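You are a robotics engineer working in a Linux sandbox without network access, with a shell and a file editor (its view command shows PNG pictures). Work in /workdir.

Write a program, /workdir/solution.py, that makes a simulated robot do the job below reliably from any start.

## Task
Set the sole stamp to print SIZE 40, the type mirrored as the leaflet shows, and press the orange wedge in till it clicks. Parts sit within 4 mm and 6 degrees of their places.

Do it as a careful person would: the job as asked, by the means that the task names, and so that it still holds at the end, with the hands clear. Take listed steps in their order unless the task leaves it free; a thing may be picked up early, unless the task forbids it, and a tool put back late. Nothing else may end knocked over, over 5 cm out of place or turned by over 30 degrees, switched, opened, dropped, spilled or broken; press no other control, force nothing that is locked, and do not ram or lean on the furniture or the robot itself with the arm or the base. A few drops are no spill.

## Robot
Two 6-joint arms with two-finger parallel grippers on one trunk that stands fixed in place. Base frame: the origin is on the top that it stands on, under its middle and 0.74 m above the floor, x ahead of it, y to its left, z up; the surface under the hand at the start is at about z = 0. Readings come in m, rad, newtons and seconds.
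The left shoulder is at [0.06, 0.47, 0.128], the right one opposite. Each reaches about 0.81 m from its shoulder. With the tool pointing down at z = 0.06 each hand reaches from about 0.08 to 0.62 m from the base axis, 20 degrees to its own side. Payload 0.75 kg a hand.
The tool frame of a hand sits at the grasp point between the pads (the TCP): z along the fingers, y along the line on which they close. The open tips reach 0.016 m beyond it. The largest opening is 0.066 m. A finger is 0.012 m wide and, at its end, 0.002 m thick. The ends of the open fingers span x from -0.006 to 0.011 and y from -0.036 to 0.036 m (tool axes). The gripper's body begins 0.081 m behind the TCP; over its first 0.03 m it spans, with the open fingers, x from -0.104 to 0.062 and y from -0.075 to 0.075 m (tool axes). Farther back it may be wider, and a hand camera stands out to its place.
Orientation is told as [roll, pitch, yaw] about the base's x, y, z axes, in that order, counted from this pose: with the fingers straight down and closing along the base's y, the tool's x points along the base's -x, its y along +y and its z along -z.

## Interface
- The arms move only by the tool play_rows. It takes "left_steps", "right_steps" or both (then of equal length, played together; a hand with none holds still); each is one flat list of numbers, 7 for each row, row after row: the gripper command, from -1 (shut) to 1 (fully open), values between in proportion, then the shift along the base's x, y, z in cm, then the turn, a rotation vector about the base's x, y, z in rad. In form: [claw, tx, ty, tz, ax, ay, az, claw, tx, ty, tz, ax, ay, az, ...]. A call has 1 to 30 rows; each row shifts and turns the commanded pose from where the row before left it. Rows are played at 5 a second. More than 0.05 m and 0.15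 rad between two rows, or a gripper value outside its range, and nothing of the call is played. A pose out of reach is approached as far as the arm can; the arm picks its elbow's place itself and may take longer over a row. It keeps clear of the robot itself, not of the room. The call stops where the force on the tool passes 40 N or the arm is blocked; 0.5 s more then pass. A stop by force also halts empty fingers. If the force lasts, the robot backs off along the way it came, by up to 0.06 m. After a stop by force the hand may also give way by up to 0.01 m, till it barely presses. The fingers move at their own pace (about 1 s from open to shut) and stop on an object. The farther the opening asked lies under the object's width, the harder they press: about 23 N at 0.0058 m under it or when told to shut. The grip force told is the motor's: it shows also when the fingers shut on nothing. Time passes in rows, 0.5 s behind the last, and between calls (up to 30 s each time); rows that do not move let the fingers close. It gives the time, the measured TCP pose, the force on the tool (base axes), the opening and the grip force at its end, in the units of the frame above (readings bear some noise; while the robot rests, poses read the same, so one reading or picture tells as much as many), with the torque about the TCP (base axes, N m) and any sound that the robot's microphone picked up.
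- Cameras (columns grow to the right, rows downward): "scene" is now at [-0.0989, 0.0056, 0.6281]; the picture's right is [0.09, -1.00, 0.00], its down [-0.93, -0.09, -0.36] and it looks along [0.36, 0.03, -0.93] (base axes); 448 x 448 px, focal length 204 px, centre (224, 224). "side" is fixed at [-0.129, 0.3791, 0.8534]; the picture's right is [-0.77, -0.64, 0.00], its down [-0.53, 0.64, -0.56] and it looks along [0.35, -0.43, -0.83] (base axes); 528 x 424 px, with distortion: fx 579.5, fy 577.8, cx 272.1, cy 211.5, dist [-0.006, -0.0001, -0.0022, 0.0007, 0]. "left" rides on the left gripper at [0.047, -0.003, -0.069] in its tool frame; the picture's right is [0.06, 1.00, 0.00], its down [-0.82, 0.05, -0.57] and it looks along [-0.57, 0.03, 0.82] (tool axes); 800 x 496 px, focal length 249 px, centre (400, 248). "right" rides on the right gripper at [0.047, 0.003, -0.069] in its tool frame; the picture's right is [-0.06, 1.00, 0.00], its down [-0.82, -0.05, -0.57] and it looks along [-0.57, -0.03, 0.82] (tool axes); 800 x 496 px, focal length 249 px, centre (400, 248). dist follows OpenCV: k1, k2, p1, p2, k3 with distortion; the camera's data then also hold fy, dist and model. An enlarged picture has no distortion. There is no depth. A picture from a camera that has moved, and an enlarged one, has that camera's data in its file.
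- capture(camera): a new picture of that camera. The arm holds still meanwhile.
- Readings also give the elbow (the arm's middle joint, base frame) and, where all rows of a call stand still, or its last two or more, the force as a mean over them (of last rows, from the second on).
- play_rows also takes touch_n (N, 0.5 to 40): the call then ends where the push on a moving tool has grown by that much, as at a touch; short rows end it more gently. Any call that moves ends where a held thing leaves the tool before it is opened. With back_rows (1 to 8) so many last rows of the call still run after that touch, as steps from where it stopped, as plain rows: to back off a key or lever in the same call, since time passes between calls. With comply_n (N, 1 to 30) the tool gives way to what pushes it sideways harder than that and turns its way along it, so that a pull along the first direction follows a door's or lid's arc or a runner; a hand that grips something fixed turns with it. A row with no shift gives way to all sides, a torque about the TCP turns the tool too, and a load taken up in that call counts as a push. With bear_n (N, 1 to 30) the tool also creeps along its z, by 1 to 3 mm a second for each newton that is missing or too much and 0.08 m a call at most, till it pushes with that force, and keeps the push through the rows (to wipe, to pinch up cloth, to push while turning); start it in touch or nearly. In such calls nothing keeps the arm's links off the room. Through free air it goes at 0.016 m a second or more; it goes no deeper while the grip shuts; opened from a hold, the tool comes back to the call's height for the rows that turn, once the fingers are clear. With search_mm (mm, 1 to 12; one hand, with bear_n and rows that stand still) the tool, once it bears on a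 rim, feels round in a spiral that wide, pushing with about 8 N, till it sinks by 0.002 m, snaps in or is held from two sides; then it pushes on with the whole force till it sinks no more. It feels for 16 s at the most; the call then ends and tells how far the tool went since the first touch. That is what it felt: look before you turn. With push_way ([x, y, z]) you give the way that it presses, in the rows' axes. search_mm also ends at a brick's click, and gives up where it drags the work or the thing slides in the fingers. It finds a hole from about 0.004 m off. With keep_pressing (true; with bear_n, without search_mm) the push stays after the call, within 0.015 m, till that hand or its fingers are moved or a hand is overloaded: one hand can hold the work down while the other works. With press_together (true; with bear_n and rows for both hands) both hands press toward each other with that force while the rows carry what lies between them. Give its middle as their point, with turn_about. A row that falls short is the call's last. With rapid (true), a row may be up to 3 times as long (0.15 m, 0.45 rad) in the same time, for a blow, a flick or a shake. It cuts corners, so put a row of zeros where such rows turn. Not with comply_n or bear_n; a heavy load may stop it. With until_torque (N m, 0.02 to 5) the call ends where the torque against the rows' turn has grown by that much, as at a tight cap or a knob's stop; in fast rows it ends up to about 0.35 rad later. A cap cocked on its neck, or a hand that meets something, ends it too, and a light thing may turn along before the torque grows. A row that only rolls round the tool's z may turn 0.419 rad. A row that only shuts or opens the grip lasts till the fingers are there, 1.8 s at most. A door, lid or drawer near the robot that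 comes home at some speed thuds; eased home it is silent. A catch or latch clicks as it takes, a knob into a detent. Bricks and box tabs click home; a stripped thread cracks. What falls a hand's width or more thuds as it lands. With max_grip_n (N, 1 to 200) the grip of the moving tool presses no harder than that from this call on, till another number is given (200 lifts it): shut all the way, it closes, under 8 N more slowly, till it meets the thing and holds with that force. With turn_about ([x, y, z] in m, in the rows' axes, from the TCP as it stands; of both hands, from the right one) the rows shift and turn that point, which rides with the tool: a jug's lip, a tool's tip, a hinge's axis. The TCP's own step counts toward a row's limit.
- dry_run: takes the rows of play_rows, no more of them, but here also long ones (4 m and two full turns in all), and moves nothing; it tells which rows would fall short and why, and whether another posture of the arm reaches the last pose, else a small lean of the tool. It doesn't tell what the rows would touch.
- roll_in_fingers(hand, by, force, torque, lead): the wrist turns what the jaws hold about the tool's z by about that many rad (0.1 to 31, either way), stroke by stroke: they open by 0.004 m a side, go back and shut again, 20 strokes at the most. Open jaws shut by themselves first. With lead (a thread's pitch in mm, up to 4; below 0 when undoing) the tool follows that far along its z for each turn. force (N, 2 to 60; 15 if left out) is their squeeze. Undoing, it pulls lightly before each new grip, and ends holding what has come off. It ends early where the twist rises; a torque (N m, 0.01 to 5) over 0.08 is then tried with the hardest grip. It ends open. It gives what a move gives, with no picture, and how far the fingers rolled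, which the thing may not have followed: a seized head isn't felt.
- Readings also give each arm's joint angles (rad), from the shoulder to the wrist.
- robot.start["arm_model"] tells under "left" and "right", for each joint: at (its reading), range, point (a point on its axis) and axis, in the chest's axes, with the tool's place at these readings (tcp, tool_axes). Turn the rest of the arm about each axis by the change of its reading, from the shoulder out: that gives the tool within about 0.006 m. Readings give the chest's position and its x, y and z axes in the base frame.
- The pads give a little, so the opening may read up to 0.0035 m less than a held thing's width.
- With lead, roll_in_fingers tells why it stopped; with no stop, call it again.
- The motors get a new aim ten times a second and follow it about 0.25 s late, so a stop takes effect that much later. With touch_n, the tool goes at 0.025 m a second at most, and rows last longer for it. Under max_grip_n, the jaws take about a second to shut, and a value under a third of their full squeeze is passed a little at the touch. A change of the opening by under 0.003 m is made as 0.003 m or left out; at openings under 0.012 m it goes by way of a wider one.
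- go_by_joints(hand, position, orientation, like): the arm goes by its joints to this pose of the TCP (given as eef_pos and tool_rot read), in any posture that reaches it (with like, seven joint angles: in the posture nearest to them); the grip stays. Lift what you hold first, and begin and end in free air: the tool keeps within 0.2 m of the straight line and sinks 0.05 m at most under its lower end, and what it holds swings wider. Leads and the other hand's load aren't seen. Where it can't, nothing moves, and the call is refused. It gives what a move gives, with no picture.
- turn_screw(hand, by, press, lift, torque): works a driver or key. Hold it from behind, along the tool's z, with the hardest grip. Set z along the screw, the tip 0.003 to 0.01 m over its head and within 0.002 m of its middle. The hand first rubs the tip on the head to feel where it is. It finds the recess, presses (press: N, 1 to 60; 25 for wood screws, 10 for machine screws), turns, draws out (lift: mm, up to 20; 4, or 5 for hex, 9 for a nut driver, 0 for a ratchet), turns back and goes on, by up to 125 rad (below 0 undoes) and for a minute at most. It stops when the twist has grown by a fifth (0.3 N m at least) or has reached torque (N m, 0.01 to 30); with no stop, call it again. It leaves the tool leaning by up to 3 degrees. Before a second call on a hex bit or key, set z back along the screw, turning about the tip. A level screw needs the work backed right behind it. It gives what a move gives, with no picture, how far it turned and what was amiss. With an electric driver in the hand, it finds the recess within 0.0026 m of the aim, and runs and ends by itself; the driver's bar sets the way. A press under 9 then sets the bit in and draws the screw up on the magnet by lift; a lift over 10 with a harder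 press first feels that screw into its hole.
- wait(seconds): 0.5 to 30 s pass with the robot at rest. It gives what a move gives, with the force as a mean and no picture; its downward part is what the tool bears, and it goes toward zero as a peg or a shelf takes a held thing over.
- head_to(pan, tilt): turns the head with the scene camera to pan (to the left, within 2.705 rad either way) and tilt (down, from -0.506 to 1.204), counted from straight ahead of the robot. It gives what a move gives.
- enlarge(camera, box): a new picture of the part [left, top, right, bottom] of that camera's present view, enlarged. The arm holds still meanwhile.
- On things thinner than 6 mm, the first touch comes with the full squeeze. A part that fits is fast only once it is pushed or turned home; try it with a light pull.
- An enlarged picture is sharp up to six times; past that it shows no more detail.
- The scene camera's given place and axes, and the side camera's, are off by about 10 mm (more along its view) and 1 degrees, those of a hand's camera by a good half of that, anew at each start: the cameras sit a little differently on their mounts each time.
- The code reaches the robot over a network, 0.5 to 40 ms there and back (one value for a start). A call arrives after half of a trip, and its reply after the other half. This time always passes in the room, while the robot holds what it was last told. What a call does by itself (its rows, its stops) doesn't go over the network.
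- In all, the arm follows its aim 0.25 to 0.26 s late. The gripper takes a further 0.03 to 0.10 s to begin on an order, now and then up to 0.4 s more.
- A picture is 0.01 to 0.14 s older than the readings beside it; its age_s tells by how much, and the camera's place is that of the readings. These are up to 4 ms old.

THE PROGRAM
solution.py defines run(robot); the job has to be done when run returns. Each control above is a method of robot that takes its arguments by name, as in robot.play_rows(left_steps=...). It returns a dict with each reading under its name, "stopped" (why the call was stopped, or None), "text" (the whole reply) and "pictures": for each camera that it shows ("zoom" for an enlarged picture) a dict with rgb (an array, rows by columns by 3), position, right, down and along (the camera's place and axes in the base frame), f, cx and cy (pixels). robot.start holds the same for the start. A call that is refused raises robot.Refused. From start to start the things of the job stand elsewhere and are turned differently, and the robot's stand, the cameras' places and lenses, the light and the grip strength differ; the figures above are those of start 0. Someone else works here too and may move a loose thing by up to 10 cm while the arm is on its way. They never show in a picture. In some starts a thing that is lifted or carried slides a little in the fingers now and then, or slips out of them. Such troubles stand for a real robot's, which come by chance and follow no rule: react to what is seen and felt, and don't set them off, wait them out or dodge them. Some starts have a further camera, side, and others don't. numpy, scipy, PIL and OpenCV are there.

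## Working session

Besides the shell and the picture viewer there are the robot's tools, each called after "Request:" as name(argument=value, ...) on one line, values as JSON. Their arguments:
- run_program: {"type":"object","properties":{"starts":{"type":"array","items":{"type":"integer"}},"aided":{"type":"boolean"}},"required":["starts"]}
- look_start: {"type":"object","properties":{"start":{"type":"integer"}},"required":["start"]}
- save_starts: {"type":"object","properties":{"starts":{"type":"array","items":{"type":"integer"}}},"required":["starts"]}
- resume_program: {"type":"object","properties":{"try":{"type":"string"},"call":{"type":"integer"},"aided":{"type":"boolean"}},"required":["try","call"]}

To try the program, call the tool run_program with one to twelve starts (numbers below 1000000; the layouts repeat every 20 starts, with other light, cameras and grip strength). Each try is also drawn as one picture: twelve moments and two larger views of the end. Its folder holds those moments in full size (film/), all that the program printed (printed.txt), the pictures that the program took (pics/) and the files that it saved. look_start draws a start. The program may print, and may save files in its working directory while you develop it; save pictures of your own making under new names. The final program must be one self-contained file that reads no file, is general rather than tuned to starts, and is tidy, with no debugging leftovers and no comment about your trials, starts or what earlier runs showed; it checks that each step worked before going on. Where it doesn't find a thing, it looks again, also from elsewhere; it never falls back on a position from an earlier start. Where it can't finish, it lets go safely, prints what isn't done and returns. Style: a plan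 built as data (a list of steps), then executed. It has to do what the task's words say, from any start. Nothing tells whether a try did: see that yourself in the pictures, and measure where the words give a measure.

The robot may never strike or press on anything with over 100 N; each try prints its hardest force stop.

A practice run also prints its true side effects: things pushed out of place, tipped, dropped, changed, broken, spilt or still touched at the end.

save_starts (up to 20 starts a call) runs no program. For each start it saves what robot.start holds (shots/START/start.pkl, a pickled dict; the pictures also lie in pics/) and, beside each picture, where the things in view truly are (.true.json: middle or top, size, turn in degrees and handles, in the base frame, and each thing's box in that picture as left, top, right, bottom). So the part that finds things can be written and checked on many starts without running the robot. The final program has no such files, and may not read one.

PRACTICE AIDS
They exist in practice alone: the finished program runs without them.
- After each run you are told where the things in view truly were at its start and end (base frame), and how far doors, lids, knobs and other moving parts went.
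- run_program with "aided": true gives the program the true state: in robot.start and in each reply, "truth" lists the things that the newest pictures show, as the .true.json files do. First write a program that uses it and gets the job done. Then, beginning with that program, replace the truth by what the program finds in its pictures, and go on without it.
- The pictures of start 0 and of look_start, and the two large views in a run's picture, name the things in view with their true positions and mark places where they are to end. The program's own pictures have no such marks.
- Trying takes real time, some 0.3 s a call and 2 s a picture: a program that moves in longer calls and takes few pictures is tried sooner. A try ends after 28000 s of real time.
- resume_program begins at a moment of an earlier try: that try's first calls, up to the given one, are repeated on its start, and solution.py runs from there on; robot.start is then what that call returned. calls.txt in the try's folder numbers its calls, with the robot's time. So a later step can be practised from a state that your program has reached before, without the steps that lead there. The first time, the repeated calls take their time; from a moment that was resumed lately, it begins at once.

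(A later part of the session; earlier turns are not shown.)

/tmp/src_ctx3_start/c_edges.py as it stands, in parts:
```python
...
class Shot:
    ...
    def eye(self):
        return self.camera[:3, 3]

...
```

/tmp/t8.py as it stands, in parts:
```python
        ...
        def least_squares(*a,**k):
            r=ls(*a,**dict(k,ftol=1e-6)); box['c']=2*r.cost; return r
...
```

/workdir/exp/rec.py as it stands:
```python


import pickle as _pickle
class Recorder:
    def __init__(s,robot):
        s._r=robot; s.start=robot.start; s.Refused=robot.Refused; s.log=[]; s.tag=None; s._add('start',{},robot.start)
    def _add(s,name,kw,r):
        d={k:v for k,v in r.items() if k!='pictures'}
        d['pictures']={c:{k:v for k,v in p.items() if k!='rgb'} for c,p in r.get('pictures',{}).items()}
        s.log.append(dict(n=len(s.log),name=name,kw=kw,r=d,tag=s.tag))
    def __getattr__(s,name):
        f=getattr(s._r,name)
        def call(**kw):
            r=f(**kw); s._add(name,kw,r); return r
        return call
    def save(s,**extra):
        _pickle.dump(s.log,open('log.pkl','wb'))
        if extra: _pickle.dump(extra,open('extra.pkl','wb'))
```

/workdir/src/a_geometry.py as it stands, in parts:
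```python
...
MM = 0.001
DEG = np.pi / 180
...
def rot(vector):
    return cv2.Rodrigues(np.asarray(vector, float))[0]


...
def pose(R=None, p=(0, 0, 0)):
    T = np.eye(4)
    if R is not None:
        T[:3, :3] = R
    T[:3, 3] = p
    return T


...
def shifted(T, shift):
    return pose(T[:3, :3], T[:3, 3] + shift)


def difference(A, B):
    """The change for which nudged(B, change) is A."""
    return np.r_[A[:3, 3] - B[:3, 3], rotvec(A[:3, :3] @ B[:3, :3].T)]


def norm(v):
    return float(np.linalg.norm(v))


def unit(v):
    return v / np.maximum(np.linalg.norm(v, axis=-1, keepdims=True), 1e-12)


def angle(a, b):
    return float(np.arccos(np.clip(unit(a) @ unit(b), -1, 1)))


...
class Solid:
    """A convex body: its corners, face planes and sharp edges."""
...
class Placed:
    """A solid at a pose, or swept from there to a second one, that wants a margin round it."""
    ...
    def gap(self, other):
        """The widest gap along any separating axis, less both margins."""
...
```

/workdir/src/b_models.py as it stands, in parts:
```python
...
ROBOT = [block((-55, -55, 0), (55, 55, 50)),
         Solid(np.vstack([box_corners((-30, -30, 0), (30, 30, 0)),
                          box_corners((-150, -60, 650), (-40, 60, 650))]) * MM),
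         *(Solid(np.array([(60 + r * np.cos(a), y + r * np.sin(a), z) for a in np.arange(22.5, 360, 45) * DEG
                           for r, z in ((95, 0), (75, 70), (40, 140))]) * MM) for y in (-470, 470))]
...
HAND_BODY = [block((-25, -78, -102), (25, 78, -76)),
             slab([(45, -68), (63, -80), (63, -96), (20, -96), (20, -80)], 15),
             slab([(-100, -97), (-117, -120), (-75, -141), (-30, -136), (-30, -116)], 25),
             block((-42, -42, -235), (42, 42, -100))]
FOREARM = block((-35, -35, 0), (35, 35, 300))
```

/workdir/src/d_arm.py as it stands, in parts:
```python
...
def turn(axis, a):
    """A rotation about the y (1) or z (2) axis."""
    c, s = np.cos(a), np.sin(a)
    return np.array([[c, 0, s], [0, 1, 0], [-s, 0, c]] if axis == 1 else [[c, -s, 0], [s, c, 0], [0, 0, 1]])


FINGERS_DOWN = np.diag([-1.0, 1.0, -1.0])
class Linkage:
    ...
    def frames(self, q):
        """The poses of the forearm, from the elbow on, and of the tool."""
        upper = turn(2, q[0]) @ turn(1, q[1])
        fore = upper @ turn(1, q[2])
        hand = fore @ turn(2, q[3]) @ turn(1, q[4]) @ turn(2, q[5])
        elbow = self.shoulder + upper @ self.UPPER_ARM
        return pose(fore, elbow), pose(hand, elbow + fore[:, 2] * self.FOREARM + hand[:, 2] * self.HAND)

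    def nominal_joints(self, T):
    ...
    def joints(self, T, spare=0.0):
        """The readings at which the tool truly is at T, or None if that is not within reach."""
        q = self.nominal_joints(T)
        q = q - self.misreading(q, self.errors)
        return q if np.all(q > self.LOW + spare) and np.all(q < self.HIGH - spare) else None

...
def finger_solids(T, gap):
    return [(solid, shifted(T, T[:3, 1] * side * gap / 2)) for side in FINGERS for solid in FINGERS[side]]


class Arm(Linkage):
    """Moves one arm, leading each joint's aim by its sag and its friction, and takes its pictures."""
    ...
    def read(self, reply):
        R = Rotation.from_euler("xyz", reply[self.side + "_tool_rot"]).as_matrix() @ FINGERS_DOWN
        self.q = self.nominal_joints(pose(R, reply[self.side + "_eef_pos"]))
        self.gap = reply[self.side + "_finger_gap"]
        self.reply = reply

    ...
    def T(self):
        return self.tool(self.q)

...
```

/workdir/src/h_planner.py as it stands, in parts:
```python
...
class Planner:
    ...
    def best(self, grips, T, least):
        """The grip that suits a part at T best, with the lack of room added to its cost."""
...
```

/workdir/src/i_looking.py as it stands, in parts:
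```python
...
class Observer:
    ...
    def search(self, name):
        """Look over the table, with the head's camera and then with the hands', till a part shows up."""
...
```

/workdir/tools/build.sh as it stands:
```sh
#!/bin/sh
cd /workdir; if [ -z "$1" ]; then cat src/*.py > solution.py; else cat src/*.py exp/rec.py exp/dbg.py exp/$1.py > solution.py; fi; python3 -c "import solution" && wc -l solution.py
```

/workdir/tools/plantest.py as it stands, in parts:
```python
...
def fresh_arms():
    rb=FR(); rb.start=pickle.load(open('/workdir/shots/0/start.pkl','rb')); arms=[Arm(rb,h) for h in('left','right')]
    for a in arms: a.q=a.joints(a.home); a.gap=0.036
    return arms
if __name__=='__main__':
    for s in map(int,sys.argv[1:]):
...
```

Request:
run_program(starts=[0], aided=true)

```text
start 0: the program ran to its end; ended at 0 s after 3 calls; force stops 0; side effects: none; picture: runs/011_start0/film.png
truly, at the start (base frame, m): type holder middle [0.247, 0.021, 0.014], turned -174.0 degrees; letter z type middle [0.318, -0.286, 0.021], turned -66.0 degrees; letter s type middle [0.232, -0.171, 0.021], turned -139.0 degrees; letter e type middle [0.269, -0.257, 0.021], turned -38.0 degrees; letter i type middle [0.273, -0.114, 0.006], turned -82.0 degrees; figure four type middle [0.272, 0.352, 0.013], turned -26.0 degrees; figure nought type middle [0.317, 0.337, 0.008], turned 158.0 degrees; type spacer middle [0.238, 0.239, 0.02], turned -95.0 degrees; lock wedge middle [0.313, 0.164, 0.016], turned -11.0 degrees; figure seven type middle [0.277, 0.22, 0.021], turned -90.0 degrees; letter r type middle [0.277, -0.22, 0.021], turned -90.0 degrees; figure three type middle [0.205, 0.274, 0.021], turned -90.0 degrees; figure board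 middle [0.235, 0.22, 0.004], turned -90.0 degrees; letter l type middle [0.205, -0.22, 0.021], turned -90.0 degrees; letter board middle [0.235, -0.22, 0.004], turned -90.0 degrees; stamp leaflet middle [0.499, 0.051, 0.133], turned -81.0 degrees
truly, at the end (base frame, m): type holder middle [0.247, 0.021, 0.014], turned -174.0 degrees; letter z type middle [0.318, -0.286, 0.021], turned -66.0 degrees; letter s type middle [0.232, -0.171, 0.021], turned -139.0 degrees; letter e type middle [0.269, -0.257, 0.021], turned -38.0 degrees; letter i type middle [0.273, -0.114, 0.006], turned -82.0 degrees; figure four type middle [0.272, 0.352, 0.013], turned -26.0 degrees; figure nought type middle [0.317, 0.337, 0.008], turned 158.0 degrees; type spacer middle [0.238, 0.239, 0.02], turned -95.0 degrees; lock wedge middle [0.313, 0.164, 0.016], turned -11.0 degrees; figure seven type middle [0.277, 0.22, 0.021], turned -90.0 degrees; letter r type middle [0.277, -0.22, 0.021], turned -90.0 degrees; figure three type middle [0.205, 0.274, 0.021], turned -90.0 degrees; figure board middle [0.235, 0.22, 0.004], turned -90.0 degrees; letter l type middle [0.205, -0.22, 0.021], turned -90.0 degrees; letter board middle [0.235, -0.22, 0.004], turned -90.0 degrees; stamp leaflet middle [0.499, 0.051, 0.133], turned -81.0 degrees
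0, 'tilt': 0, 'foot_top_z': [0.0, 0.265]}]} 0.446408748626709
{'stopped': None, 'text': 'every row is in reach', 'every row is in reach': '', 'truth': [{'name': 'type holder', 'centre': [0.247, 0.021, 0.014], 'size': [0.17, 0.094, 0.028], 'yaw': -174.0, 'tilt': 0, 'foot_top_z': [0.0, 0.028]}, {'name': 'letter z type', 'centre': [0.318, -0.286, 0.021], 'size': [0.017, 0.022, 0.026], 'yaw': -66.0, 'tilt': 0, 'foot_top_z': [0.008, 0.034]}, {'name': 'letter s type', 'centre': [0.232, -0.171, 0.021], 'size': [0.016, 0.022, 0.026], 'yaw': -139.0, 'tilt': 0, 'foot_top_z': [0.008, 0.034]}, {'name': 'letter e type', 'centre': [0.269, -0.257, 0.021], 'size': [0.014, 0.022, 0.026], 'yaw': -38.0, 'tilt': 0, 'foot_top_z': [0.008, 0.034]}, {'name': 'letter i type', 'centre': [0.273, -0.114, 0.006], 'size': [0.011, 0.022, 0.026], 'yaw': -82.0, 'tilt': 90, 'foot_top_z': [0.0, 0.011]}, {'name': 'figure four type', 'centre': [0.272, 0.352, 0.013], 'size': [0.019, 0.022, 0.026], 'yaw': -26.0, 'tilt': 0, 'foot_top_z': [0.0, 0.026]}, {'name': 'figure nought type', 'centre': [0.317, 0.337, 0.008], 'size': [0.015, 0.022, 0.026], 'yaw': 158.0, 'tilt': 90, 'foot_top_z': [0.0, 0.015]}, {'name': 'type spacer', 'centre': [0.238, 0.239, 0.02], 'size': [0.01, 0.022, 0.023], 'yaw': -95.0, 'tilt': 0, 'foot_top_z': [0.008, 0.031]}, {'name': 'lock wedge', 'centre': [0.313, 0.164, 0.016], 'size': [0.016, 0.022, 0.034], 'yaw': -11.0, 'tilt': 90, 'foot_top_z': [0.008, 0.024]}, {'name': 'figure seven type', 'centre': [0.277, 0.22, 0.021], 'size': [0.012, 0.022, 0.026], 'yaw': -90.0, 'tilt': 0, 'foot_top_z': [0.008, 0.034]}, {'name': 'letter r type', 'centre': [0.277, -0.22, 0.021], 'size': [0.018, 0.022, 0.026], 'yaw': -90.0, 'tilt': 0, 'foot_top_z': [0.008, 0.034]}, {'name': 'figure three type', 'centre': [0.205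, 0.274, 0.021], 'size': [0.02, 0.022, 0.026], 'yaw': -90.0, 'tilt': 0, 'foot_top_z': [0.008, 0.034]}, {'name': 'figure board', 'centre': [0.235, 0.22, 0.004], 'size': [0.18, 0.17, 0.008], 'yaw': -90.0, 'tilt': 0, 'foot_top_z': [0.0, 0.008]}, {'name': 'letter l type', 'centre': [0.205, -0.22, 0.021], 'size': [0.013, 0.022, 0.026], 'yaw': -90.0, 'tilt': 0, 'foot_top_z': [0.008, 0.034]}, {'name': 'letter board', 'centre': [0.235, -0.22, 0.004], 'size': [0.18, 0.17, 0.008], 'yaw': -90.0, 'tilt': 0, 'foot_top_z': [0.0, 0.008]}, {'name': 'stamp leaflet', 'centre': [0.499, 0.051, 0.133], 'size': [0.42, 0.193, 0.265], 'yaw': -81.0, 'tilt': 0, 'foot_top_z': [0.0, 0.265]}]} 0.19980549812316895
```

```bash
cd /workdir && python3 - <<'E'
import pickle
L=pickle.load(open('runs/011_start0/log.pkl','rb'))
for e in L[1:]: print(e['r']['text'][:3000]); print('--')
E
grep -o "[0-9.]*$" runs/011_start0/printed.txt | head
```

```text
left hand would fall short: row 12, 13, 14, 15, 16, 17, 18, 19, 20, 21, 22, 23, 24, 25, 26, 27, 28, 29, 30 (row 12: the arm would meet the robot's body; short by 0.007 m and 0.0 rad; no clear posture reaches the last pose from here)
--
left hand would fall short: row 24, 25, 26, 27, 28, 29, 30 (row 24: the arm would meet the robot's body; short by 0.005 m and 0.0 rad; no clear posture reaches the last pose from here)
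--
every row is in reach
--
0.8213961124420166
0.446408748626709
0.19980549812316895
```

```bash
cd /workdir && cat > exp/e7.py <<'E'
def run(robot):
    import pickle
    arm=Arm(robot,'left'); out=[]
    def dry(aims,g):
        rows=[]; prev=arm.aim
        for a in aims:
            s=difference(a,prev); rows+=[g,*(100*s[:3]),*s[3:]]; prev=a
        try: t=robot.dry_run(left_steps=[float(v) for v in rows])['text']
        except robot.Refused as e: t='REF '+str(e)
        out.append((aims,g,t))
    rng=np.random.default_rng(0)
    for k in range(700):
        own=k%2==0
        centre=np.array([0.06,0.47,0]) if own else np.array([0.0,0,0])
        b=rng.uniform(-110,20)*DEG if own else rng.uniform(-30,100)*DEG
        z=rng.choice([0.02,0.03,0.05,0.08,0.12,0.18,0.25])
        yaw=rng.uniform(-180,180)*DEG; pitch=rng.choice([0,0,0,20,-20,40,-45])*DEG
        R=rot(Z*yaw)@FINGERS_DOWN@turn(1,pitch)
        aims=[pose(R,centre+Z*z+rot(Z*b)@X*r) for r in np.arange(0.27,0.0,-0.01)]
        aims=list(itertools.takewhile(lambda T:arm.joints(T,0.0) is not None,aims))
        if len(aims)<6: continue
        q=arm.joints(aims[0]); lead=[arm.frames(arm.q+(q-arm.q)*s)[1] for s in (0.33,0.66)]
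        dry(lead+aims,float(rng.choice([-1,0,1])))
    pickle.dump(out,open('dry.pkl','wb')); print(len(out))
E
tools/build.sh e7
```

```text
2187 solution.py
```

Request:
run_program(starts=[0], aided=true)

```text
start 0: the program ran to its end; ended at 11 s after 599 calls; force stops 0; side effects: none; picture: runs/012_start0/film.png
truly, at the start (base frame, m): type holder middle [0.247, 0.021, 0.014], turned -174.0 degrees; letter z type middle [0.318, -0.286, 0.021], turned -66.0 degrees; letter s type middle [0.232, -0.171, 0.021], turned -139.0 degrees; letter e type middle [0.269, -0.257, 0.021], turned -38.0 degrees; letter i type middle [0.273, -0.114, 0.006], turned -82.0 degrees; figure four type middle [0.272, 0.352, 0.013], turned -26.0 degrees; figure nought type middle [0.317, 0.337, 0.008], turned 158.0 degrees; type spacer middle [0.238, 0.239, 0.02], turned -95.0 degrees; lock wedge middle [0.313, 0.164, 0.016], turned -11.0 degrees; figure seven type middle [0.277, 0.22, 0.021], turned -90.0 degrees; letter r type middle [0.277, -0.22, 0.021], turned -90.0 degrees; figure three type middle [0.205, 0.274, 0.021], turned -90.0 degrees; figure board middle [0.235, 0.22, 0.004], turned -90.0 degrees; letter l type middle [0.205, -0.22, 0.021], turned -90.0 degrees; letter board middle [0.235, -0.22, 0.004], turned -90.0 degrees; stamp leaflet middle [0.499, 0.051, 0.133], turned -81.0 degrees
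truly, at the end (base frame, m): type holder middle [0.247, 0.021, 0.014], turned -174.0 degrees; letter z type middle [0.318, -0.286, 0.021], turned -66.0 degrees; letter s type middle [0.232, -0.171, 0.021], turned -139.0 degrees; letter e type middle [0.269, -0.257, 0.021], turned -38.0 degrees; letter i type middle [0.273, -0.114, 0.006], turned -82.0 degrees; figure four type middle [0.272, 0.352, 0.013], turned -26.0 degrees; figure nought type middle [0.317, 0.337, 0.008], turned 158.0 degrees; type spacer middle [0.238, 0.239, 0.02], turned -95.0 degrees; lock wedge middle [0.313, 0.164, 0.016], turned -11.0 degrees; figure seven type middle [0.277, 0.22, 0.021], turned -90.0 degrees; letter r type middle [0.277, -0.22, 0.021], turned -90.0 degrees; figure three type middle [0.205, 0.274, 0.021], turned -90.0 degrees; figure board middle [0.235, 0.22, 0.004], turned -90.0 degrees; letter l type middle [0.205, -0.22, 0.021], turned -90.0 degrees; letter board middle [0.235, -0.22, 0.004], turned -90.0 degrees; stamp leaflet middle [0.499, 0.051, 0.133], turned -81.0 degrees
599
```

```bash
cd /workdir && cat > /tmp/t13.py <<'E'
exec(open('/workdir/tools/plantest.py').read().split("if __name__")[0])
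import re,collections
out=pickle.load(open('runs/012_start0/dry.pkl','rb'))
arm=fresh_arms()[0]
c=collections.Counter(re.sub(r'[\d., ]+',' ',t) for _,_,t in out)
for k,v in c.most_common(): print(v,k)
rows=[]
for aims,g,t in out:
    m=re.search(r'\(row (\d+): (.*?); short by ([\d.]+) m and ([\d.]+)',t)
    if m and 'body' in m[2] and int(m[1])>3:
        k=int(m[1])-1; T=aims[k]; way=unit(aims[k-1][:3,3]-T[:3,3]); B=shifted(T,way*min(float(m[3]),0.01))
        own=norm(aims[-1][:2,3]-np.array([0.06,0.47]))<norm(aims[-1][:2,3]) and abs(np.cross(way,aims[-1][:3,3]-[0.06,0.47,0])[2])<1e-6
        rows.append((own,B,g,float(m[3]),float(m[4])))
pickle.dump(rows,open('/tmp/bound.pkl','wb'))
for own in (True,False):
    c=np.array([0.06,0.47,0]) if own else np.zeros(3)
    print('own',own)
    R=[r for r in rows if r[0]==own]
    R.sort(key=lambda r:(round(r[1][2,3],2),round(angle(r[1][:3,2],-Z)/DEG)))
    for _,B,g,s,a in R:
        d=B[:3,3]-c; b=np.arctan2(d[1],d[0]); 
        Bl=rot(-Z*b)@B[:3,:3]
        print(f'z{B[2,3]/MM:4.0f} r{norm(d[:2])/MM:4.0f} bear{b/DEG:5.0f} g{g:2.0f} toolx',Bl[:,0].round(2),'toolz',Bl[:,2].round(2),s,a)
E
python3 /tmp/t13.py > /tmp/o.txt; wc -l /tmp/o.txt; head -12 /tmp/o.txt; grep -n "own" /tmp/o.txt; grep "toolz \[.*-1. *\]" /tmp/o.txt | awk 'NR%2==0' | head -90
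```

```text
478 /tmp/o.txt
389 left hand would fall short: row (row : the arm would meet the robot's body; short by m and rad; no clear posture reaches the last pose from here)
96 every row is in reach
33 left hand would fall short: row (row : the arm would meet the robot's body; short by m and rad; no clear posture reaches the last pose from here; it does with the tool turned by [- ] rad about the base axes)
30 left hand would fall short: row (row : the arm would meet the other arm; short by m and rad; no clear posture reaches the last pose from here)
15 left hand would fall short: row (row : the arm would meet the robot's body; short by m and rad; no clear posture reaches the last pose from here; it does with the tool turned by [ - ] rad about the base axes)
12 left hand would fall short: row (row : the arm would meet the robot's body; short by m and rad; no clear posture reaches the last pose from here; it does with the tool turned by [- - ] rad about the base axes)
9 left hand would fall short: row (row : the arm would meet the robot's body; short by m and rad; no clear posture reaches the last pose from here; it does with the tool turned by [ ] rad about the base axes)
6 left hand would fall short: row (row : the arm would meet the robot's body; short by m and rad; another posture of the arm reaches the last pose)
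3 left hand would fall short: row (row : the arm would meet the other arm; short by m and rad; another posture of the arm reaches the last pose)
2 left hand would fall short: row (row : the arm would meet the robot's body; short by m and rad; no clear posture reaches the last pose from here; it does with the tool turned by [- - - ] rad about the base axes)
2 left hand would fall short: row (row : the arm would meet the other arm; short by m and rad; no clear posture reaches the last pose from here; it does with the tool turned by [ ] rad about the base axes)
1 left hand would fall short: row (row : the arm can't take that pose from this posture; short by m and rad; another posture of the arm reaches the last pose)
14:own True
270:own False
z  20 r 170 bear   -2 g-1 toolx [ 0.26 -0.97  0.  ] toolz [ 0.  0. -1.] 0.013 0.0
z  20 r 170 bear   -9 g 0 toolx [-0.28  0.96  0.  ] toolz [ 0.  0. -1.] 0.013 0.0
z  20 r 160 bear  -43 g-1 toolx [ 0.81 -0.58  0.  ] toolz [ 0.  0. -1.] 0.011 0.0
z  20 r 145 bear -108 g 0 toolx [-0.97  0.24  0.  ] toolz [ 0.  0. -1.] 0.005 0.0
z  20 r 156 bear  -70 g 1 toolx [-0.91 -0.42  0.  ] toolz [ 0.  0. -1.] 0.006 0.0
z  20 r 170 bear    2 g 1 toolx [0.38 0.93 0.  ] toolz [ 0.  0. -1.] 0.012 0.0
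z  20 r 160 bear   18 g 1 toolx [0.96 0.29 0.  ] toolz [ 0.  0. -1.] 0.011 0.0
z  20 r 179 bear  -23 g 1 toolx [-0.28  0.96  0.  ] toolz [ 0.  0. -1.] 0.009 0.0
z  30 r 177 bear   16 g 1 toolx [ 0.56 -0.83  0.  ] toolz [ 0.  0. -1.] 0.007 0.0
z  30 r 155 bear  -16 g 1 toolx [-0.93  0.38  0.  ] toolz [ 0.  0. -1.] 0.005 0.0
z  30 r 177 bear  -98 g 0 toolx [-0.56  0.83  0.  ] toolz [ 0.  0. -1.] 0.007 0.0
z  30 r 147 bear  -79 g 0 toolx [ 0.95 -0.31  0.  ] toolz [ 0.  0. -1.] 0.007 0.0
z  30 r 170 bear  -93 g 1 toolx [-0.75  0.67  0.  ] toolz [ 0.  0. -1.] 0.011 0.0
z  30 r 180 bear  -29 g 1 toolx [ 0.58 -0.81  0.  ] toolz [ 0.  0. -1.] 0.01 0.0
z  30 r 180 bear  -26 g-1 toolx [ 0.43 -0.9   0.  ] toolz [ 0.  0. -1.] 0.011 0.0
z  30 r 179 bear   10 g 0 toolx [-0.3   0.95  0.  ] toolz [ 0.  0. -1.] 0.009 0.0
z  30 r 167 bear -104 g-1 toolx [-0.74 -0.67  0.  ] toolz [ 0.  0. -1.] 0.007 0.0
z  30 r 140 bear  -35 g-1 toolx [-0.99  0.16  0.  ] toolz [ 0.  0. -1.] 0.011 0.0
z  30 r 176 bear    6 g 0 toolx [0.61 0.79 0.  ] toolz [ 0.  0. -1.] 0.006 0.0
z  50 r 174 bear  -31 g-1 toolx [-0.49  0.87  0.  ] toolz [ 0.  0. -1.] 0.004 0.0
z  50 r 170 bear  -41 g 1 toolx [-0.54  0.84  0.  ] toolz [ 0.  0. -1.] 0.011 0.0
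z  50 r 170 bear  -12 g 1 toolx [-0.41  0.91  0.  ] toolz [ 0.  0. -1.] 0.011 0.0
z  50 r 175 bear  -31 g 1 toolx [-0.18 -0.98  0.  ] toolz [ 0.  0. -1.] 0.005 0.0
z  50 r 176 bear -108 g 1 toolx [-0.45  0.89  0.  ] toolz [ 0.  0. -1.] 0.006 0.0
z  50 r 174 bear  -48 g-1 toolx [0.53 0.85 0.  ] toolz [ 0.  0. -1.] 0.004 0.0
z  50 r 170 bear  -99 g 0 toolx [-0.62  0.78  0.  ] toolz [ 0.  0. -1.] 0.011 0.0
z  50 r 158 bear  -54 g 1 toolx [-0.67  0.74  0.  ] toolz [ 0.  0. -1.] 0.008 0.0
z  50 r 145 bear  -93 g 0 toolx [0.81 0.58 0.  ] toolz [ 0.  0. -1.] 0.005 0.0
z  50 r 177 bear   20 g 1 toolx [ 0.19 -0.98  0.  ] toolz [ 0.  0. -1.] 0.007 0.0
z  80 r 139 bear   -8 g 1 toolx [-0.92  0.39  0.  ] toolz [ 0.  0. -1.] 0.009 0.0
z  80 r 156 bear  -55 g-1 toolx [0.36 0.93 0.  ] toolz [ 0.  0. -1.] 0.006 0.0
z  80 r 134 bear  -82 g-1 toolx [-0.87 -0.5   0.  ] toolz [ 0.  0. -1.] 0.004 0.0
z  80 r 158 bear  -25 g 0 toolx [ 0.46 -0.89  0.  ] toolz [ 0.  0. -1.] 0.008 0.0
z  80 r 158 bear    9 g-1 toolx [ 0.24 -0.97  0.  ] toolz [ 0.  0. -1.] 0.008 0.0
z  80 r 136 bear   -6 g 0 toolx [0.88 0.47 0.  ] toolz [ 0.  0. -1.] 0.006 0.0
z  80 r 120 bear  -63 g 1 toolx [-0.97  0.25  0.  ] toolz [ 0.  0. -1.] 0.011 0.0
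z  80 r 149 bear  -37 g 0 toolx [ 0.69 -0.72  0.  ] toolz [ 0.  0. -1.] 0.009 0.0
z  80 r 147 bear  -76 g-1 toolx [0.06 1.   0.  ] toolz [ 0.  0. -1.] 0.007 0.0
z  80 r 147 bear  -76 g 1 toolx [-0.18  0.98  0.  ] toolz [ 0.  0. -1.] 0.007 0.0
z  80 r 154 bear   10 g 1 toolx [ 0.44 -0.9   0.  ] toolz [ 0.  0. -1.] 0.004 0.0
z  80 r 157 bear  -13 g 1 toolx [0.08 1.   0.  ] toolz [ 0.  0. -1.] 0.007 0.0
z 120 r  90 bear  -88 g 0 toolx [0.56 0.83 0.  ] toolz [ 0.  0. -1.] 0.012 0.0
z 120 r  98 bear    9 g-1 toolx [ 0.3  -0.95  0.  ] toolz [ 0.  0. -1.] 0.008 0.0
z 120 r  97 bear  -85 g 1 toolx [0.27 0.96 0.  ] toolz [ 0.  0. -1.] 0.007 0.0
z 120 r  93 bear  -78 g 0 toolx [-0.65 -0.76  0.  ] toolz [ 0.  0. -1.] 0.003 0.0
z 120 r  98 bear  -75 g-1 toolx [-0.01  1.    0.  ] toolz [ 0.  0. -1.] 0.008 0.0
z 120 r  85 bear  -67 g-1 toolx [0.75 0.66 0.  ] toolz [ 0.  0. -1.] 0.005 0.0
z 120 r  95 bear  -23 g 1 toolx [-0.75  0.67  0.  ] toolz [ 0.  0. -1.] 0.005 0.0
z 180 r  30 bear   19 g-1 toolx [0.69 0.72 0.  ] toolz [ 0.  0. -1.] 0.01 0.0
z 180 r  25 bear -104 g-1 toolx [ 0.89 -0.46  0.  ] toolz [ 0.  0. -1.] 0.005 0.0
z 180 r  38 bear -100 g-1 toolx [-0.55 -0.84  0.  ] toolz [ 0.  0. -1.] 0.008 0.0
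z 180 r  40 bear  -25 g 0 toolx [0.12 0.99 0.  ] toolz [ 0.  0. -1.] 0.01 0.0
z 180 r  40 bear -100 g-1 toolx [-0.53 -0.85  0.  ] toolz [ 0.  0. -1.] 0.01 0.0
z 180 r  34 bear   -1 g 1 toolx [-0.79  0.62  0.  ] toolz [ 0.  0. -1.] 0.004 0.0
z 180 r  28 bear  -18 g 0 toolx [-0.88  0.48  0.  ] toolz [ 0.  0. -1.] 0.008 0.0
z 180 r  35 bear   20 g-1 toolx [-0.71 -0.7   0.  ] toolz [ 0.  0. -1.] 0.005 0.0
z 180 r  35 bear  -49 g-1 toolx [0.49 0.87 0.  ] toolz [ 0.  0. -1.] 0.005 0.0
z 180 r  40 bear  -53 g-1 toolx [-0.32 -0.95  0.  ] toolz [ 0.  0. -1.] 0.011 0.0
z  20 r 110 bear   40 g 0 toolx [-0.37  0.93  0.  ] toolz [ 0.  0. -1.] 0.012 0.0
z  20 r 107 bear   61 g 1 toolx [-0.59 -0.81  0.  ] toolz [ 0.  0. -1.] 0.007 0.0
z  20 r  88 bear   93 g-1 toolx [-0.83 -0.56  0.  ] toolz [ 0.  0. -1.] 0.008 0.0
z  20 r 109 bear   86 g-1 toolx [-0.01  1.    0.  ] toolz [ 0.  0. -1.] 0.009 0.0
z  20 r 109 bear    6 g 0 toolx [ 0.48 -0.88  0.  ] toolz [ 0.  0. -1.] 0.009 0.0
z  20 r  99 bear   35 g 0 toolx [-0.68  0.74  0.  ] toolz [ 0.  0. -1.] 0.009 0.0
z  20 r 130 bear   80 g-1 toolx [1. 0. 0.] toolz [ 0.  0. -1.] 0.013 0.0
z  30 r 104 bear   58 g 0 toolx [0.48 0.87 0.  ] toolz [ 0.  0. -1.] 0.004 0.0
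z  30 r  70 bear   51 g 0 toolx [-0.96 -0.29  0.  ] toolz [ 0.  0. -1.] 0.011 0.0
z  30 r 105 bear   48 g 0 toolx [0.11 0.99 0.  ] toolz [ 0.  0. -1.] 0.005 0.0
z  30 r 105 bear   23 g-1 toolx [0.43 0.9  0.  ] toolz [ 0.  0. -1.] 0.005 0.0
z  30 r 105 bear    9 g 0 toolx [-0.2   0.98  0.  ] toolz [ 0.  0. -1.] 0.005 0.0
z  30 r 100 bear   53 g 0 toolx [0.94 0.33 0.  ] toolz [ 0.  0. -1.] 0.011 0.0
z  50 r  76 bear   26 g 0 toolx [ 0.79 -0.62  0.  ] toolz [ 0.  0. -1.] 0.006 0.0
z  50 r  96 bear   64 g 0 toolx [0.46 0.89 0.  ] toolz [ 0.  0. -1.] 0.006 0.0
z  50 r  66 bear   58 g 1 toolx [-0.96 -0.27  0.  ] toolz [ 0.  0. -1.] 0.006 0.0
z  50 r 110 bear   16 g 1 toolx [ 1.   -0.02  0.  ] toolz [ 0.  0. -1.] 0.012 0.0
z  50 r  95 bear   12 g 1 toolx [0.24 0.97 0.  ] toolz [ 0.  0. -1.] 0.005 0.0
z  50 r  66 bear   88 g-1 toolx [-0.98 -0.22  0.  ] toolz [ 0.  0. -1.] 0.006 0.0
z  80 r  85 bear   91 g-1 toolx [-0.41  0.91  0.  ] toolz [ 0.  0. -1.] 0.005 0.0
z  80 r  74 bear   26 g 0 toolx [-0.6  0.8  0. ] toolz [ 0.  0. -1.] 0.004 0.0
z  80 r  80 bear    7 g 1 toolx [-0.45 -0.89  0.  ] toolz [ 0.  0. -1.] 0.01 0.0
z  80 r  80 bear   62 g 1 toolx [0.61 0.79 0.  ] toolz [ 0.  0. -1.] 0.01 0.0
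z  80 r  84 bear   78 g 1 toolx [-0.35  0.94  0.  ] toolz [ 0.  0. -1.] 0.004 0.0
z  80 r 108 bear   39 g 1 toolx [ 1.   -0.04  0.  ] toolz [ 0.  0. -1.] 0.008 0.0
z  80 r  75 bear   25 g 0 toolx [-0.59  0.81  0.  ] toolz [ 0.  0. -1.] 0.005 0.0
z  80 r  80 bear   24 g 0 toolx [0.24 0.97 0.  ] toolz [ 0.  0. -1.] 0.011 0.0
z  80 r  80 bear   46 g-1 toolx [ 0.09 -1.    0.  ] toolz [ 0.  0. -1.] 0.013 0.0
z  80 r 110 bear   49 g 1 toolx [ 0.96 -0.27  0.  ] toolz [ 0.  0. -1.] 0.011 0.0
z 120 r  67 bear   43 g 0 toolx [-0.12  0.99  0.  ] toolz [ 0.  0. -1.] 0.007 0.0
z 120 r  37 bear   55 g 0 toolx [-0.98 -0.21  0.  ] toolz [ 0.  0. -1.] 0.007 0.0
z 120 r  45 bear   52 g 0 toolx [-0.99  0.1   0.  ] toolz [ 0.  0. -1.] 0.005 0.0
```

```bash
cd /workdir && cat > /tmp/t14.py <<'E'
exec(open('/workdir/tools/plantest.py').read().split("if __name__")[0])
rows=pickle.load(open('/tmp/bound.pkl','rb'))
arm=fresh_arms()[0]
def bodies(B,g):
    q=arm.nominal_joints(B); fore,T=arm.frames(q)
    return [Placed(FOREARM,fore)]+[Placed(s,F) for s,F in finger_solids(T,(g+1)*0.033)]+[Placed(s,T) for s in HAND_BODY]
own=[(B,bodies(B,g)) for o,B,g,s,a in rows if o]; mid=[(B,bodies(B,g)) for o,B,g,s,a in rows if not o]
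def stats(S,data,v=False):
    P=[Placed(s,np.eye(4)) for s in S]
    G=np.array([[min(b.gap(p) for p in P) for b in bs] for _,bs in data])/MM; g=G.min(1)
    if v:
        for (B,_),gg,k in sorted(zip(data,g,G.argmin(1)),key=lambda t:-t[1])[:12]: print('   ',round(gg),k,B[:3,3]/MM,B[:3,0],B[:3,2])
    return np.percentile(g,[0,10,50,90,98,100]).round(0)
def drum(prof): return Solid(np.array([(60+r*np.cos(a),470+r*np.sin(a),z) for a in np.arange(15,360,30)*DEG for r,z in prof])*MM)
print(stats(ROBOT[2:],own,True))
for prof in [((100,0),(100,130),(60,170)),((100,0),(100,150),(60,170)),((95,0),(95,150),(60,175)),((100,0),(100,140),(75,165),(30,170)),((105,0),(105,140),(80,165),(30,172))]:
    print(prof,stats([drum(prof)],own))
print(stats(ROBOT[:2],mid,True))
E
python3 /tmp/t14.py
```

```text
    64 5 [154.61 347.22  80.  ] [ 0.66  0.24 -0.71] [-0.66 -0.24 -0.71]
    62 3 [114.21 334.44  80.  ] [ 0.7  -0.07 -0.71] [-0.7   0.07 -0.71]
    59 5 [-14.42 265.1   80.  ] [ 0.46 -0.61  0.64] [ 0.38 -0.52 -0.77]
    58 3 [166.07 363.94  50.  ] [0.   0.77 0.64] [ 0.    0.64 -0.77]
    58 3 [ 75.76 326.86  50.  ] [ 0.65 -0.27 -0.71] [-0.65  0.27 -0.71]
    58 1 [ 16.91 320.07  80.  ] [-0.64  0.43  0.64] [-0.53  0.36 -0.77]
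    54 5 [184.89 388.73  80.  ] [-0.33  0.94  0.  ] [ 0.  0. -1.]
    53 3 [ 30.33 322.96  80.  ] [0.7  0.31 0.64] [ 0.59  0.26 -0.77]
    53 5 [ 27.16 308.3   80.  ] [ 0.75 -0.16  0.64] [ 0.63 -0.13 -0.77]
    53 2 [142.57 417.21 180.  ] [-0.03 -0.77  0.64] [-0.03 -0.64 -0.77]
    53 4 [ 97.69 320.68  80.  ] [ 0.7   0.1  -0.71] [-0.7  -0.1  -0.71]
    52 1 [187.81 397.38  80.  ] [ 0.27 -0.66 -0.71] [-0.27  0.66 -0.71]
[-9. 12. 32. 46. 57. 64.]
((100, 0), (100, 130), (60, 170)) [-42. -32.  -5.  14.  28.  37.]
((100, 0), (100, 150), (60, 170)) [-50. -35.  -6.  12.  24.  37.]
((95, 0), (95, 150), (60, 175)) [-48. -32.  -5.  15.  29.  42.]
((100, 0), (100, 140), (75, 165), (30, 170)) [-47. -35.  -6.  13.  24.  37.]
((105, 0), (105, 140), (80, 165), (30, 172)) [-51. -37.  -8.   8.  19.  32.]
    15 5 [ 91.71 -20.63  50.  ] [-0.3  -0.71  0.64] [-0.25 -0.59 -0.77]
    12 3 [52.9  54.57 80.  ] [-0.7   0.31  0.64] [-0.59  0.26 -0.77]
    12 1 [54.2   9.33 80.  ] [ 0.55  0.45 -0.71] [-0.55 -0.45 -0.71]
    11 4 [78.26 16.61 30.  ] [ 0.4   0.58 -0.71] [-0.4  -0.58 -0.71]
    11 4 [ 94.64 -32.31  30.  ] [ 0.31  0.64 -0.71] [-0.31 -0.64 -0.71]
    10 3 [89.53 -9.17 50.  ] [ 0.23  0.67 -0.71] [-0.23 -0.67 -0.71]
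    8 4 [55.26 90.46 20.  ] [-0.58  0.41 -0.71] [ 0.58 -0.41 -0.71]
    8 3 [ 83.66 -30.36  20.  ] [ 0.54  0.45 -0.71] [-0.54 -0.45 -0.71]
    7 2 [108.31  12.21  20.  ] [ 0.57 -0.82  0.  ] [ 0.  0. -1.]
    5 2 [87.89  4.3  20.  ] [-0.47 -0.6   0.64] [-0.4  -0.51 -0.77]
    5 5 [ 26.63 104.67  20.  ] [ 0.8  -0.49  0.34] [ 0.29 -0.18 -0.94]
    5 7 [13.28 86.99 30.  ] [-0.56  0.75 -0.34] [ 0.2  -0.27 -0.94]
[-72. -49. -23.  -2.  11.  15.]
```

```bash
cd /workdir && cat > /tmp/t15.py <<'E'
exec(open('/workdir/tools/plantest.py').read().split("if __name__")[0])
rows=pickle.load(open('/tmp/bound.pkl','rb'))
own=np.array([B for o,B,g,s,a in rows if o]); mid=np.array([B for o,B,g,s,a in rows if not o])
def centres(h):
    # finger spheres, body pair, block, wrist
    return np.array([[0,0,h[0]],[0,h[2],h[3]],[0,-h[2],h[3]],[h[5],0,h[6]],[0,h[8],h[9]],[0,-h[8],h[9]]]),np.array([h[1],h[4],h[4],h[7],h[10],h[10]])
def gaps(Ts,c,h,caps):
    C,r=centres(h); P=np.einsum('nij,kj->nki',Ts[:,:3,:3],C)+Ts[:,None,:3,3]/MM-c
    out=[]
    for z0,z1,R in caps:
        d=np.hypot(np.hypot(P[...,0],P[...,1]),P[...,2]-np.clip(P[...,2],z0,z1))-R-r
        out.append(d)
    return np.concatenate(out,1)
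def res(x):
    return np.r_[gaps(own,[60,470,0],x[:11],[(x[11],x[12],x[13])]).min(1),0.02*(x-x0)]
x0=np.array([-10,30,45,-90,35,-80,-120,30,20,-40,30,0,80,90.])
rng=np.random.default_rng(0); best=None
for k in range(30):
    s=least_squares(res,x0+rng.normal(0,12,len(x0)),loss='soft_l1',f_scale=3)
    if best is None or s.cost<best.cost: best=s
print(best.x,np.percentile(res(best.x)[:len(own)],[0,2,10,50,90,98,100]))
G=gaps(own,[60,470,0],best.x[:11],[best.x[11:14]]); print(np.bincount(G.argmin(1)))
for k in np.argsort(-abs(G.min(1)))[:12]: print(G[k].min().round(),G[k].argmin(),own[k,:3,3]/MM,own[k,:3,0],own[k,:3,2])
h=best.x[:11]
def res2(x): return gaps(mid,[x[0],0,0],h,[(x[1],x[2],x[3]),(x[4],x[5],x[6])]).min(1)
b=min((least_squares(res2,np.array([0,0,30,50,0,400,25.])+rng.normal(0,8,7),loss='soft_l1',f_scale=3) for _ in range(10)),key=lambda s:s.cost)
print(b.x,np.percentile(b.fun,[0,2,10,50,90,98,100]))
E
python3 /tmp/t15.py
```

```text
[  50.21   -1.36   26.15 -102.77   69.29  -84.83 -156.96   58.75   37.99  -43.19   45.72    7.86   36.44  101.12] [-34.99 -18.98  -8.16  -0.22   9.83  30.23  40.27]
[51  9 17 11 81 86]
40.0 5 [ 92.49 359.68 180.  ] [ 0.26  0.66 -0.71] [-0.26 -0.66 -0.71]
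40.0 4 [164.48 487.9  180.  ] [ 0.63 -0.44  0.64] [ 0.53 -0.37 -0.77]
38.0 5 [140.58 432.22 180.  ] [ 0.33  0.63 -0.71] [-0.33 -0.63 -0.71]
37.0 4 [142.57 417.21 180.  ] [-0.03 -0.77  0.64] [-0.03 -0.64 -0.77]
-35.0 0 [137.25 480.82 120.  ] [-0.77  0.02  0.64] [-0.64  0.02 -0.77]
35.0 2 [-14.42 265.1   80.  ] [ 0.46 -0.61  0.64] [ 0.38 -0.52 -0.77]
30.0 0 [ 88.49 401.7  180.  ] [ 0.86 -0.38  0.34] [ 0.31 -0.14 -0.94]
30.0 0 [ 97.97 406.48 180.  ] [-0.92  0.19 -0.34] [ 0.33 -0.07 -0.94]
29.0 0 [ 70.16 400.74 180.  ] [ 0.23  0.91 -0.34] [-0.09 -0.33 -0.94]
-26.0 0 [143.84 456.01 120.  ] [-0.62  0.46  0.64] [-0.52  0.38 -0.77]
26.0 4 [190.3  434.68 120.  ] [ 0.86 -0.37  0.34] [ 0.31 -0.14 -0.94]
-23.0 0 [ 82.63 387.03 120.  ] [-0.58  0.51  0.64] [-0.48  0.42 -0.77]
[ -3.53   9.36  64.62  31.08  30.91 395.15 -28.5 ] [-36.02 -27.13 -15.88  -0.13  16.9   34.76  48.64]
```

```bash
cd /workdir && cat >> /tmp/t14.py <<'E'
print('---- open')
own=[(B,bodies(B,1)) for o,B,g,s,a in rows if o]; mid=[(B,bodies(B,1)) for o,B,g,s,a in rows if not o]
for a,b in [(((102,0),(102,82)),((55,80),(55,150))),(((110,0),(110,90)),((60,80),(60,160))),(((115,0),(115,95)),((65,80),(60,165))),(((115,0),(115,95)),((75,80),(60,165)))]:
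    print(a,b,stats([drum(a),drum(b)],own,a[0][0]==102))
print(stats(ROBOT[:2],mid,True))
E
python3 /tmp/t14.py | sed -n '/---- open/,$p'
```

```text
---- open
    40 4 [-14.42 265.1   80.  ] [ 0.46 -0.61  0.64] [ 0.38 -0.52 -0.77]
    35 4 [ 92.49 359.68 180.  ] [ 0.26  0.66 -0.71] [-0.26 -0.66 -0.71]
    33 1 [164.48 487.9  180.  ] [ 0.63 -0.44  0.64] [ 0.53 -0.37 -0.77]
    27 7 [190.3  434.68 120.  ] [ 0.86 -0.37  0.34] [ 0.31 -0.14 -0.94]
    26 1 [142.57 417.21 180.  ] [-0.03 -0.77  0.64] [-0.03 -0.64 -0.77]
    26 4 [167.8  399.14 120.  ] [ 0.89 -0.31  0.34] [ 0.32 -0.11 -0.94]
    21 1 [157.6  364.12  50.  ] [-0.87  0.36  0.34] [-0.32  0.13 -0.94]
    18 1 [187.81 397.38  80.  ] [ 0.27 -0.66 -0.71] [-0.27  0.66 -0.71]
    17 2 [226.76 529.34  50.  ] [ 0.51 -0.86  0.  ] [ 0.  0. -1.]
    17 3 [ 27.16 308.3   80.  ] [ 0.75 -0.16  0.64] [ 0.63 -0.13 -0.77]
    17 1 [104.02 483.36 180.  ] [-0.76  0.09  0.64] [-0.64  0.08 -0.77]
    17 1 [ 72.06 424.57 180.  ] [0.16 0.75 0.64] [ 0.14  0.63 -0.77]
((102, 0), (102, 82)) ((55, 80), (55, 150)) [-20.  -8.   9.  15.  25.  40.]
((110, 0), (110, 90)) ((60, 80), (60, 160)) [-30. -16.   0.   6.  15.  31.]
((115, 0), (115, 95)) ((65, 80), (60, 165)) [-35. -19.  -5.   1.  10.  25.]
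((115, 0), (115, 95)) ((75, 80), (60, 165)) [-35. -19.  -6.   1.  10.  25.]
    3 3 [62.96 16.17 80.  ] [ 0.36  0.61 -0.71] [-0.36 -0.61 -0.71]
    1 3 [52.9  54.57 80.  ] [-0.7   0.31  0.64] [-0.59  0.26 -0.77]
    0 3 [44.94 38.23 50.  ] [ 0.54  0.46 -0.71] [-0.54 -0.46 -0.71]
    0 3 [54.2   9.33 80.  ] [ 0.55  0.45 -0.71] [-0.55 -0.45 -0.71]
    0 2 [136.94  29.1   20.  ] [ 0.69 -0.34  0.64] [ 0.58 -0.28 -0.77]
    -1 2 [ 26.63 104.67  20.  ] [ 0.8  -0.49  0.34] [ 0.29 -0.18 -0.94]
    -1 3 [70.18 34.03 50.  ] [-0.94  0.07  0.34] [-0.34  0.02 -0.94]
    -2 1 [44.29 40.48 80.  ] [-0.18 -0.74  0.64] [-0.15 -0.62 -0.77]
    -2 4 [ 47.21 120.05  20.  ] [-0.7  -0.06 -0.71] [ 0.7   0.06 -0.71]
    -2 4 [89.69 79.73 20.  ] [0.34 0.88 0.34] [ 0.12  0.32 -0.94]
    -3 5 [ 12.77 106.24  20.  ] [ 0.9  -0.25  0.34] [ 0.33 -0.09 -0.94]
    -3 5 [ 49.86 106.95  20.  ] [ 0.93 -0.13  0.34] [ 0.34 -0.05 -0.94]
[-72. -49. -23.  -4.  -0.   3.]
```

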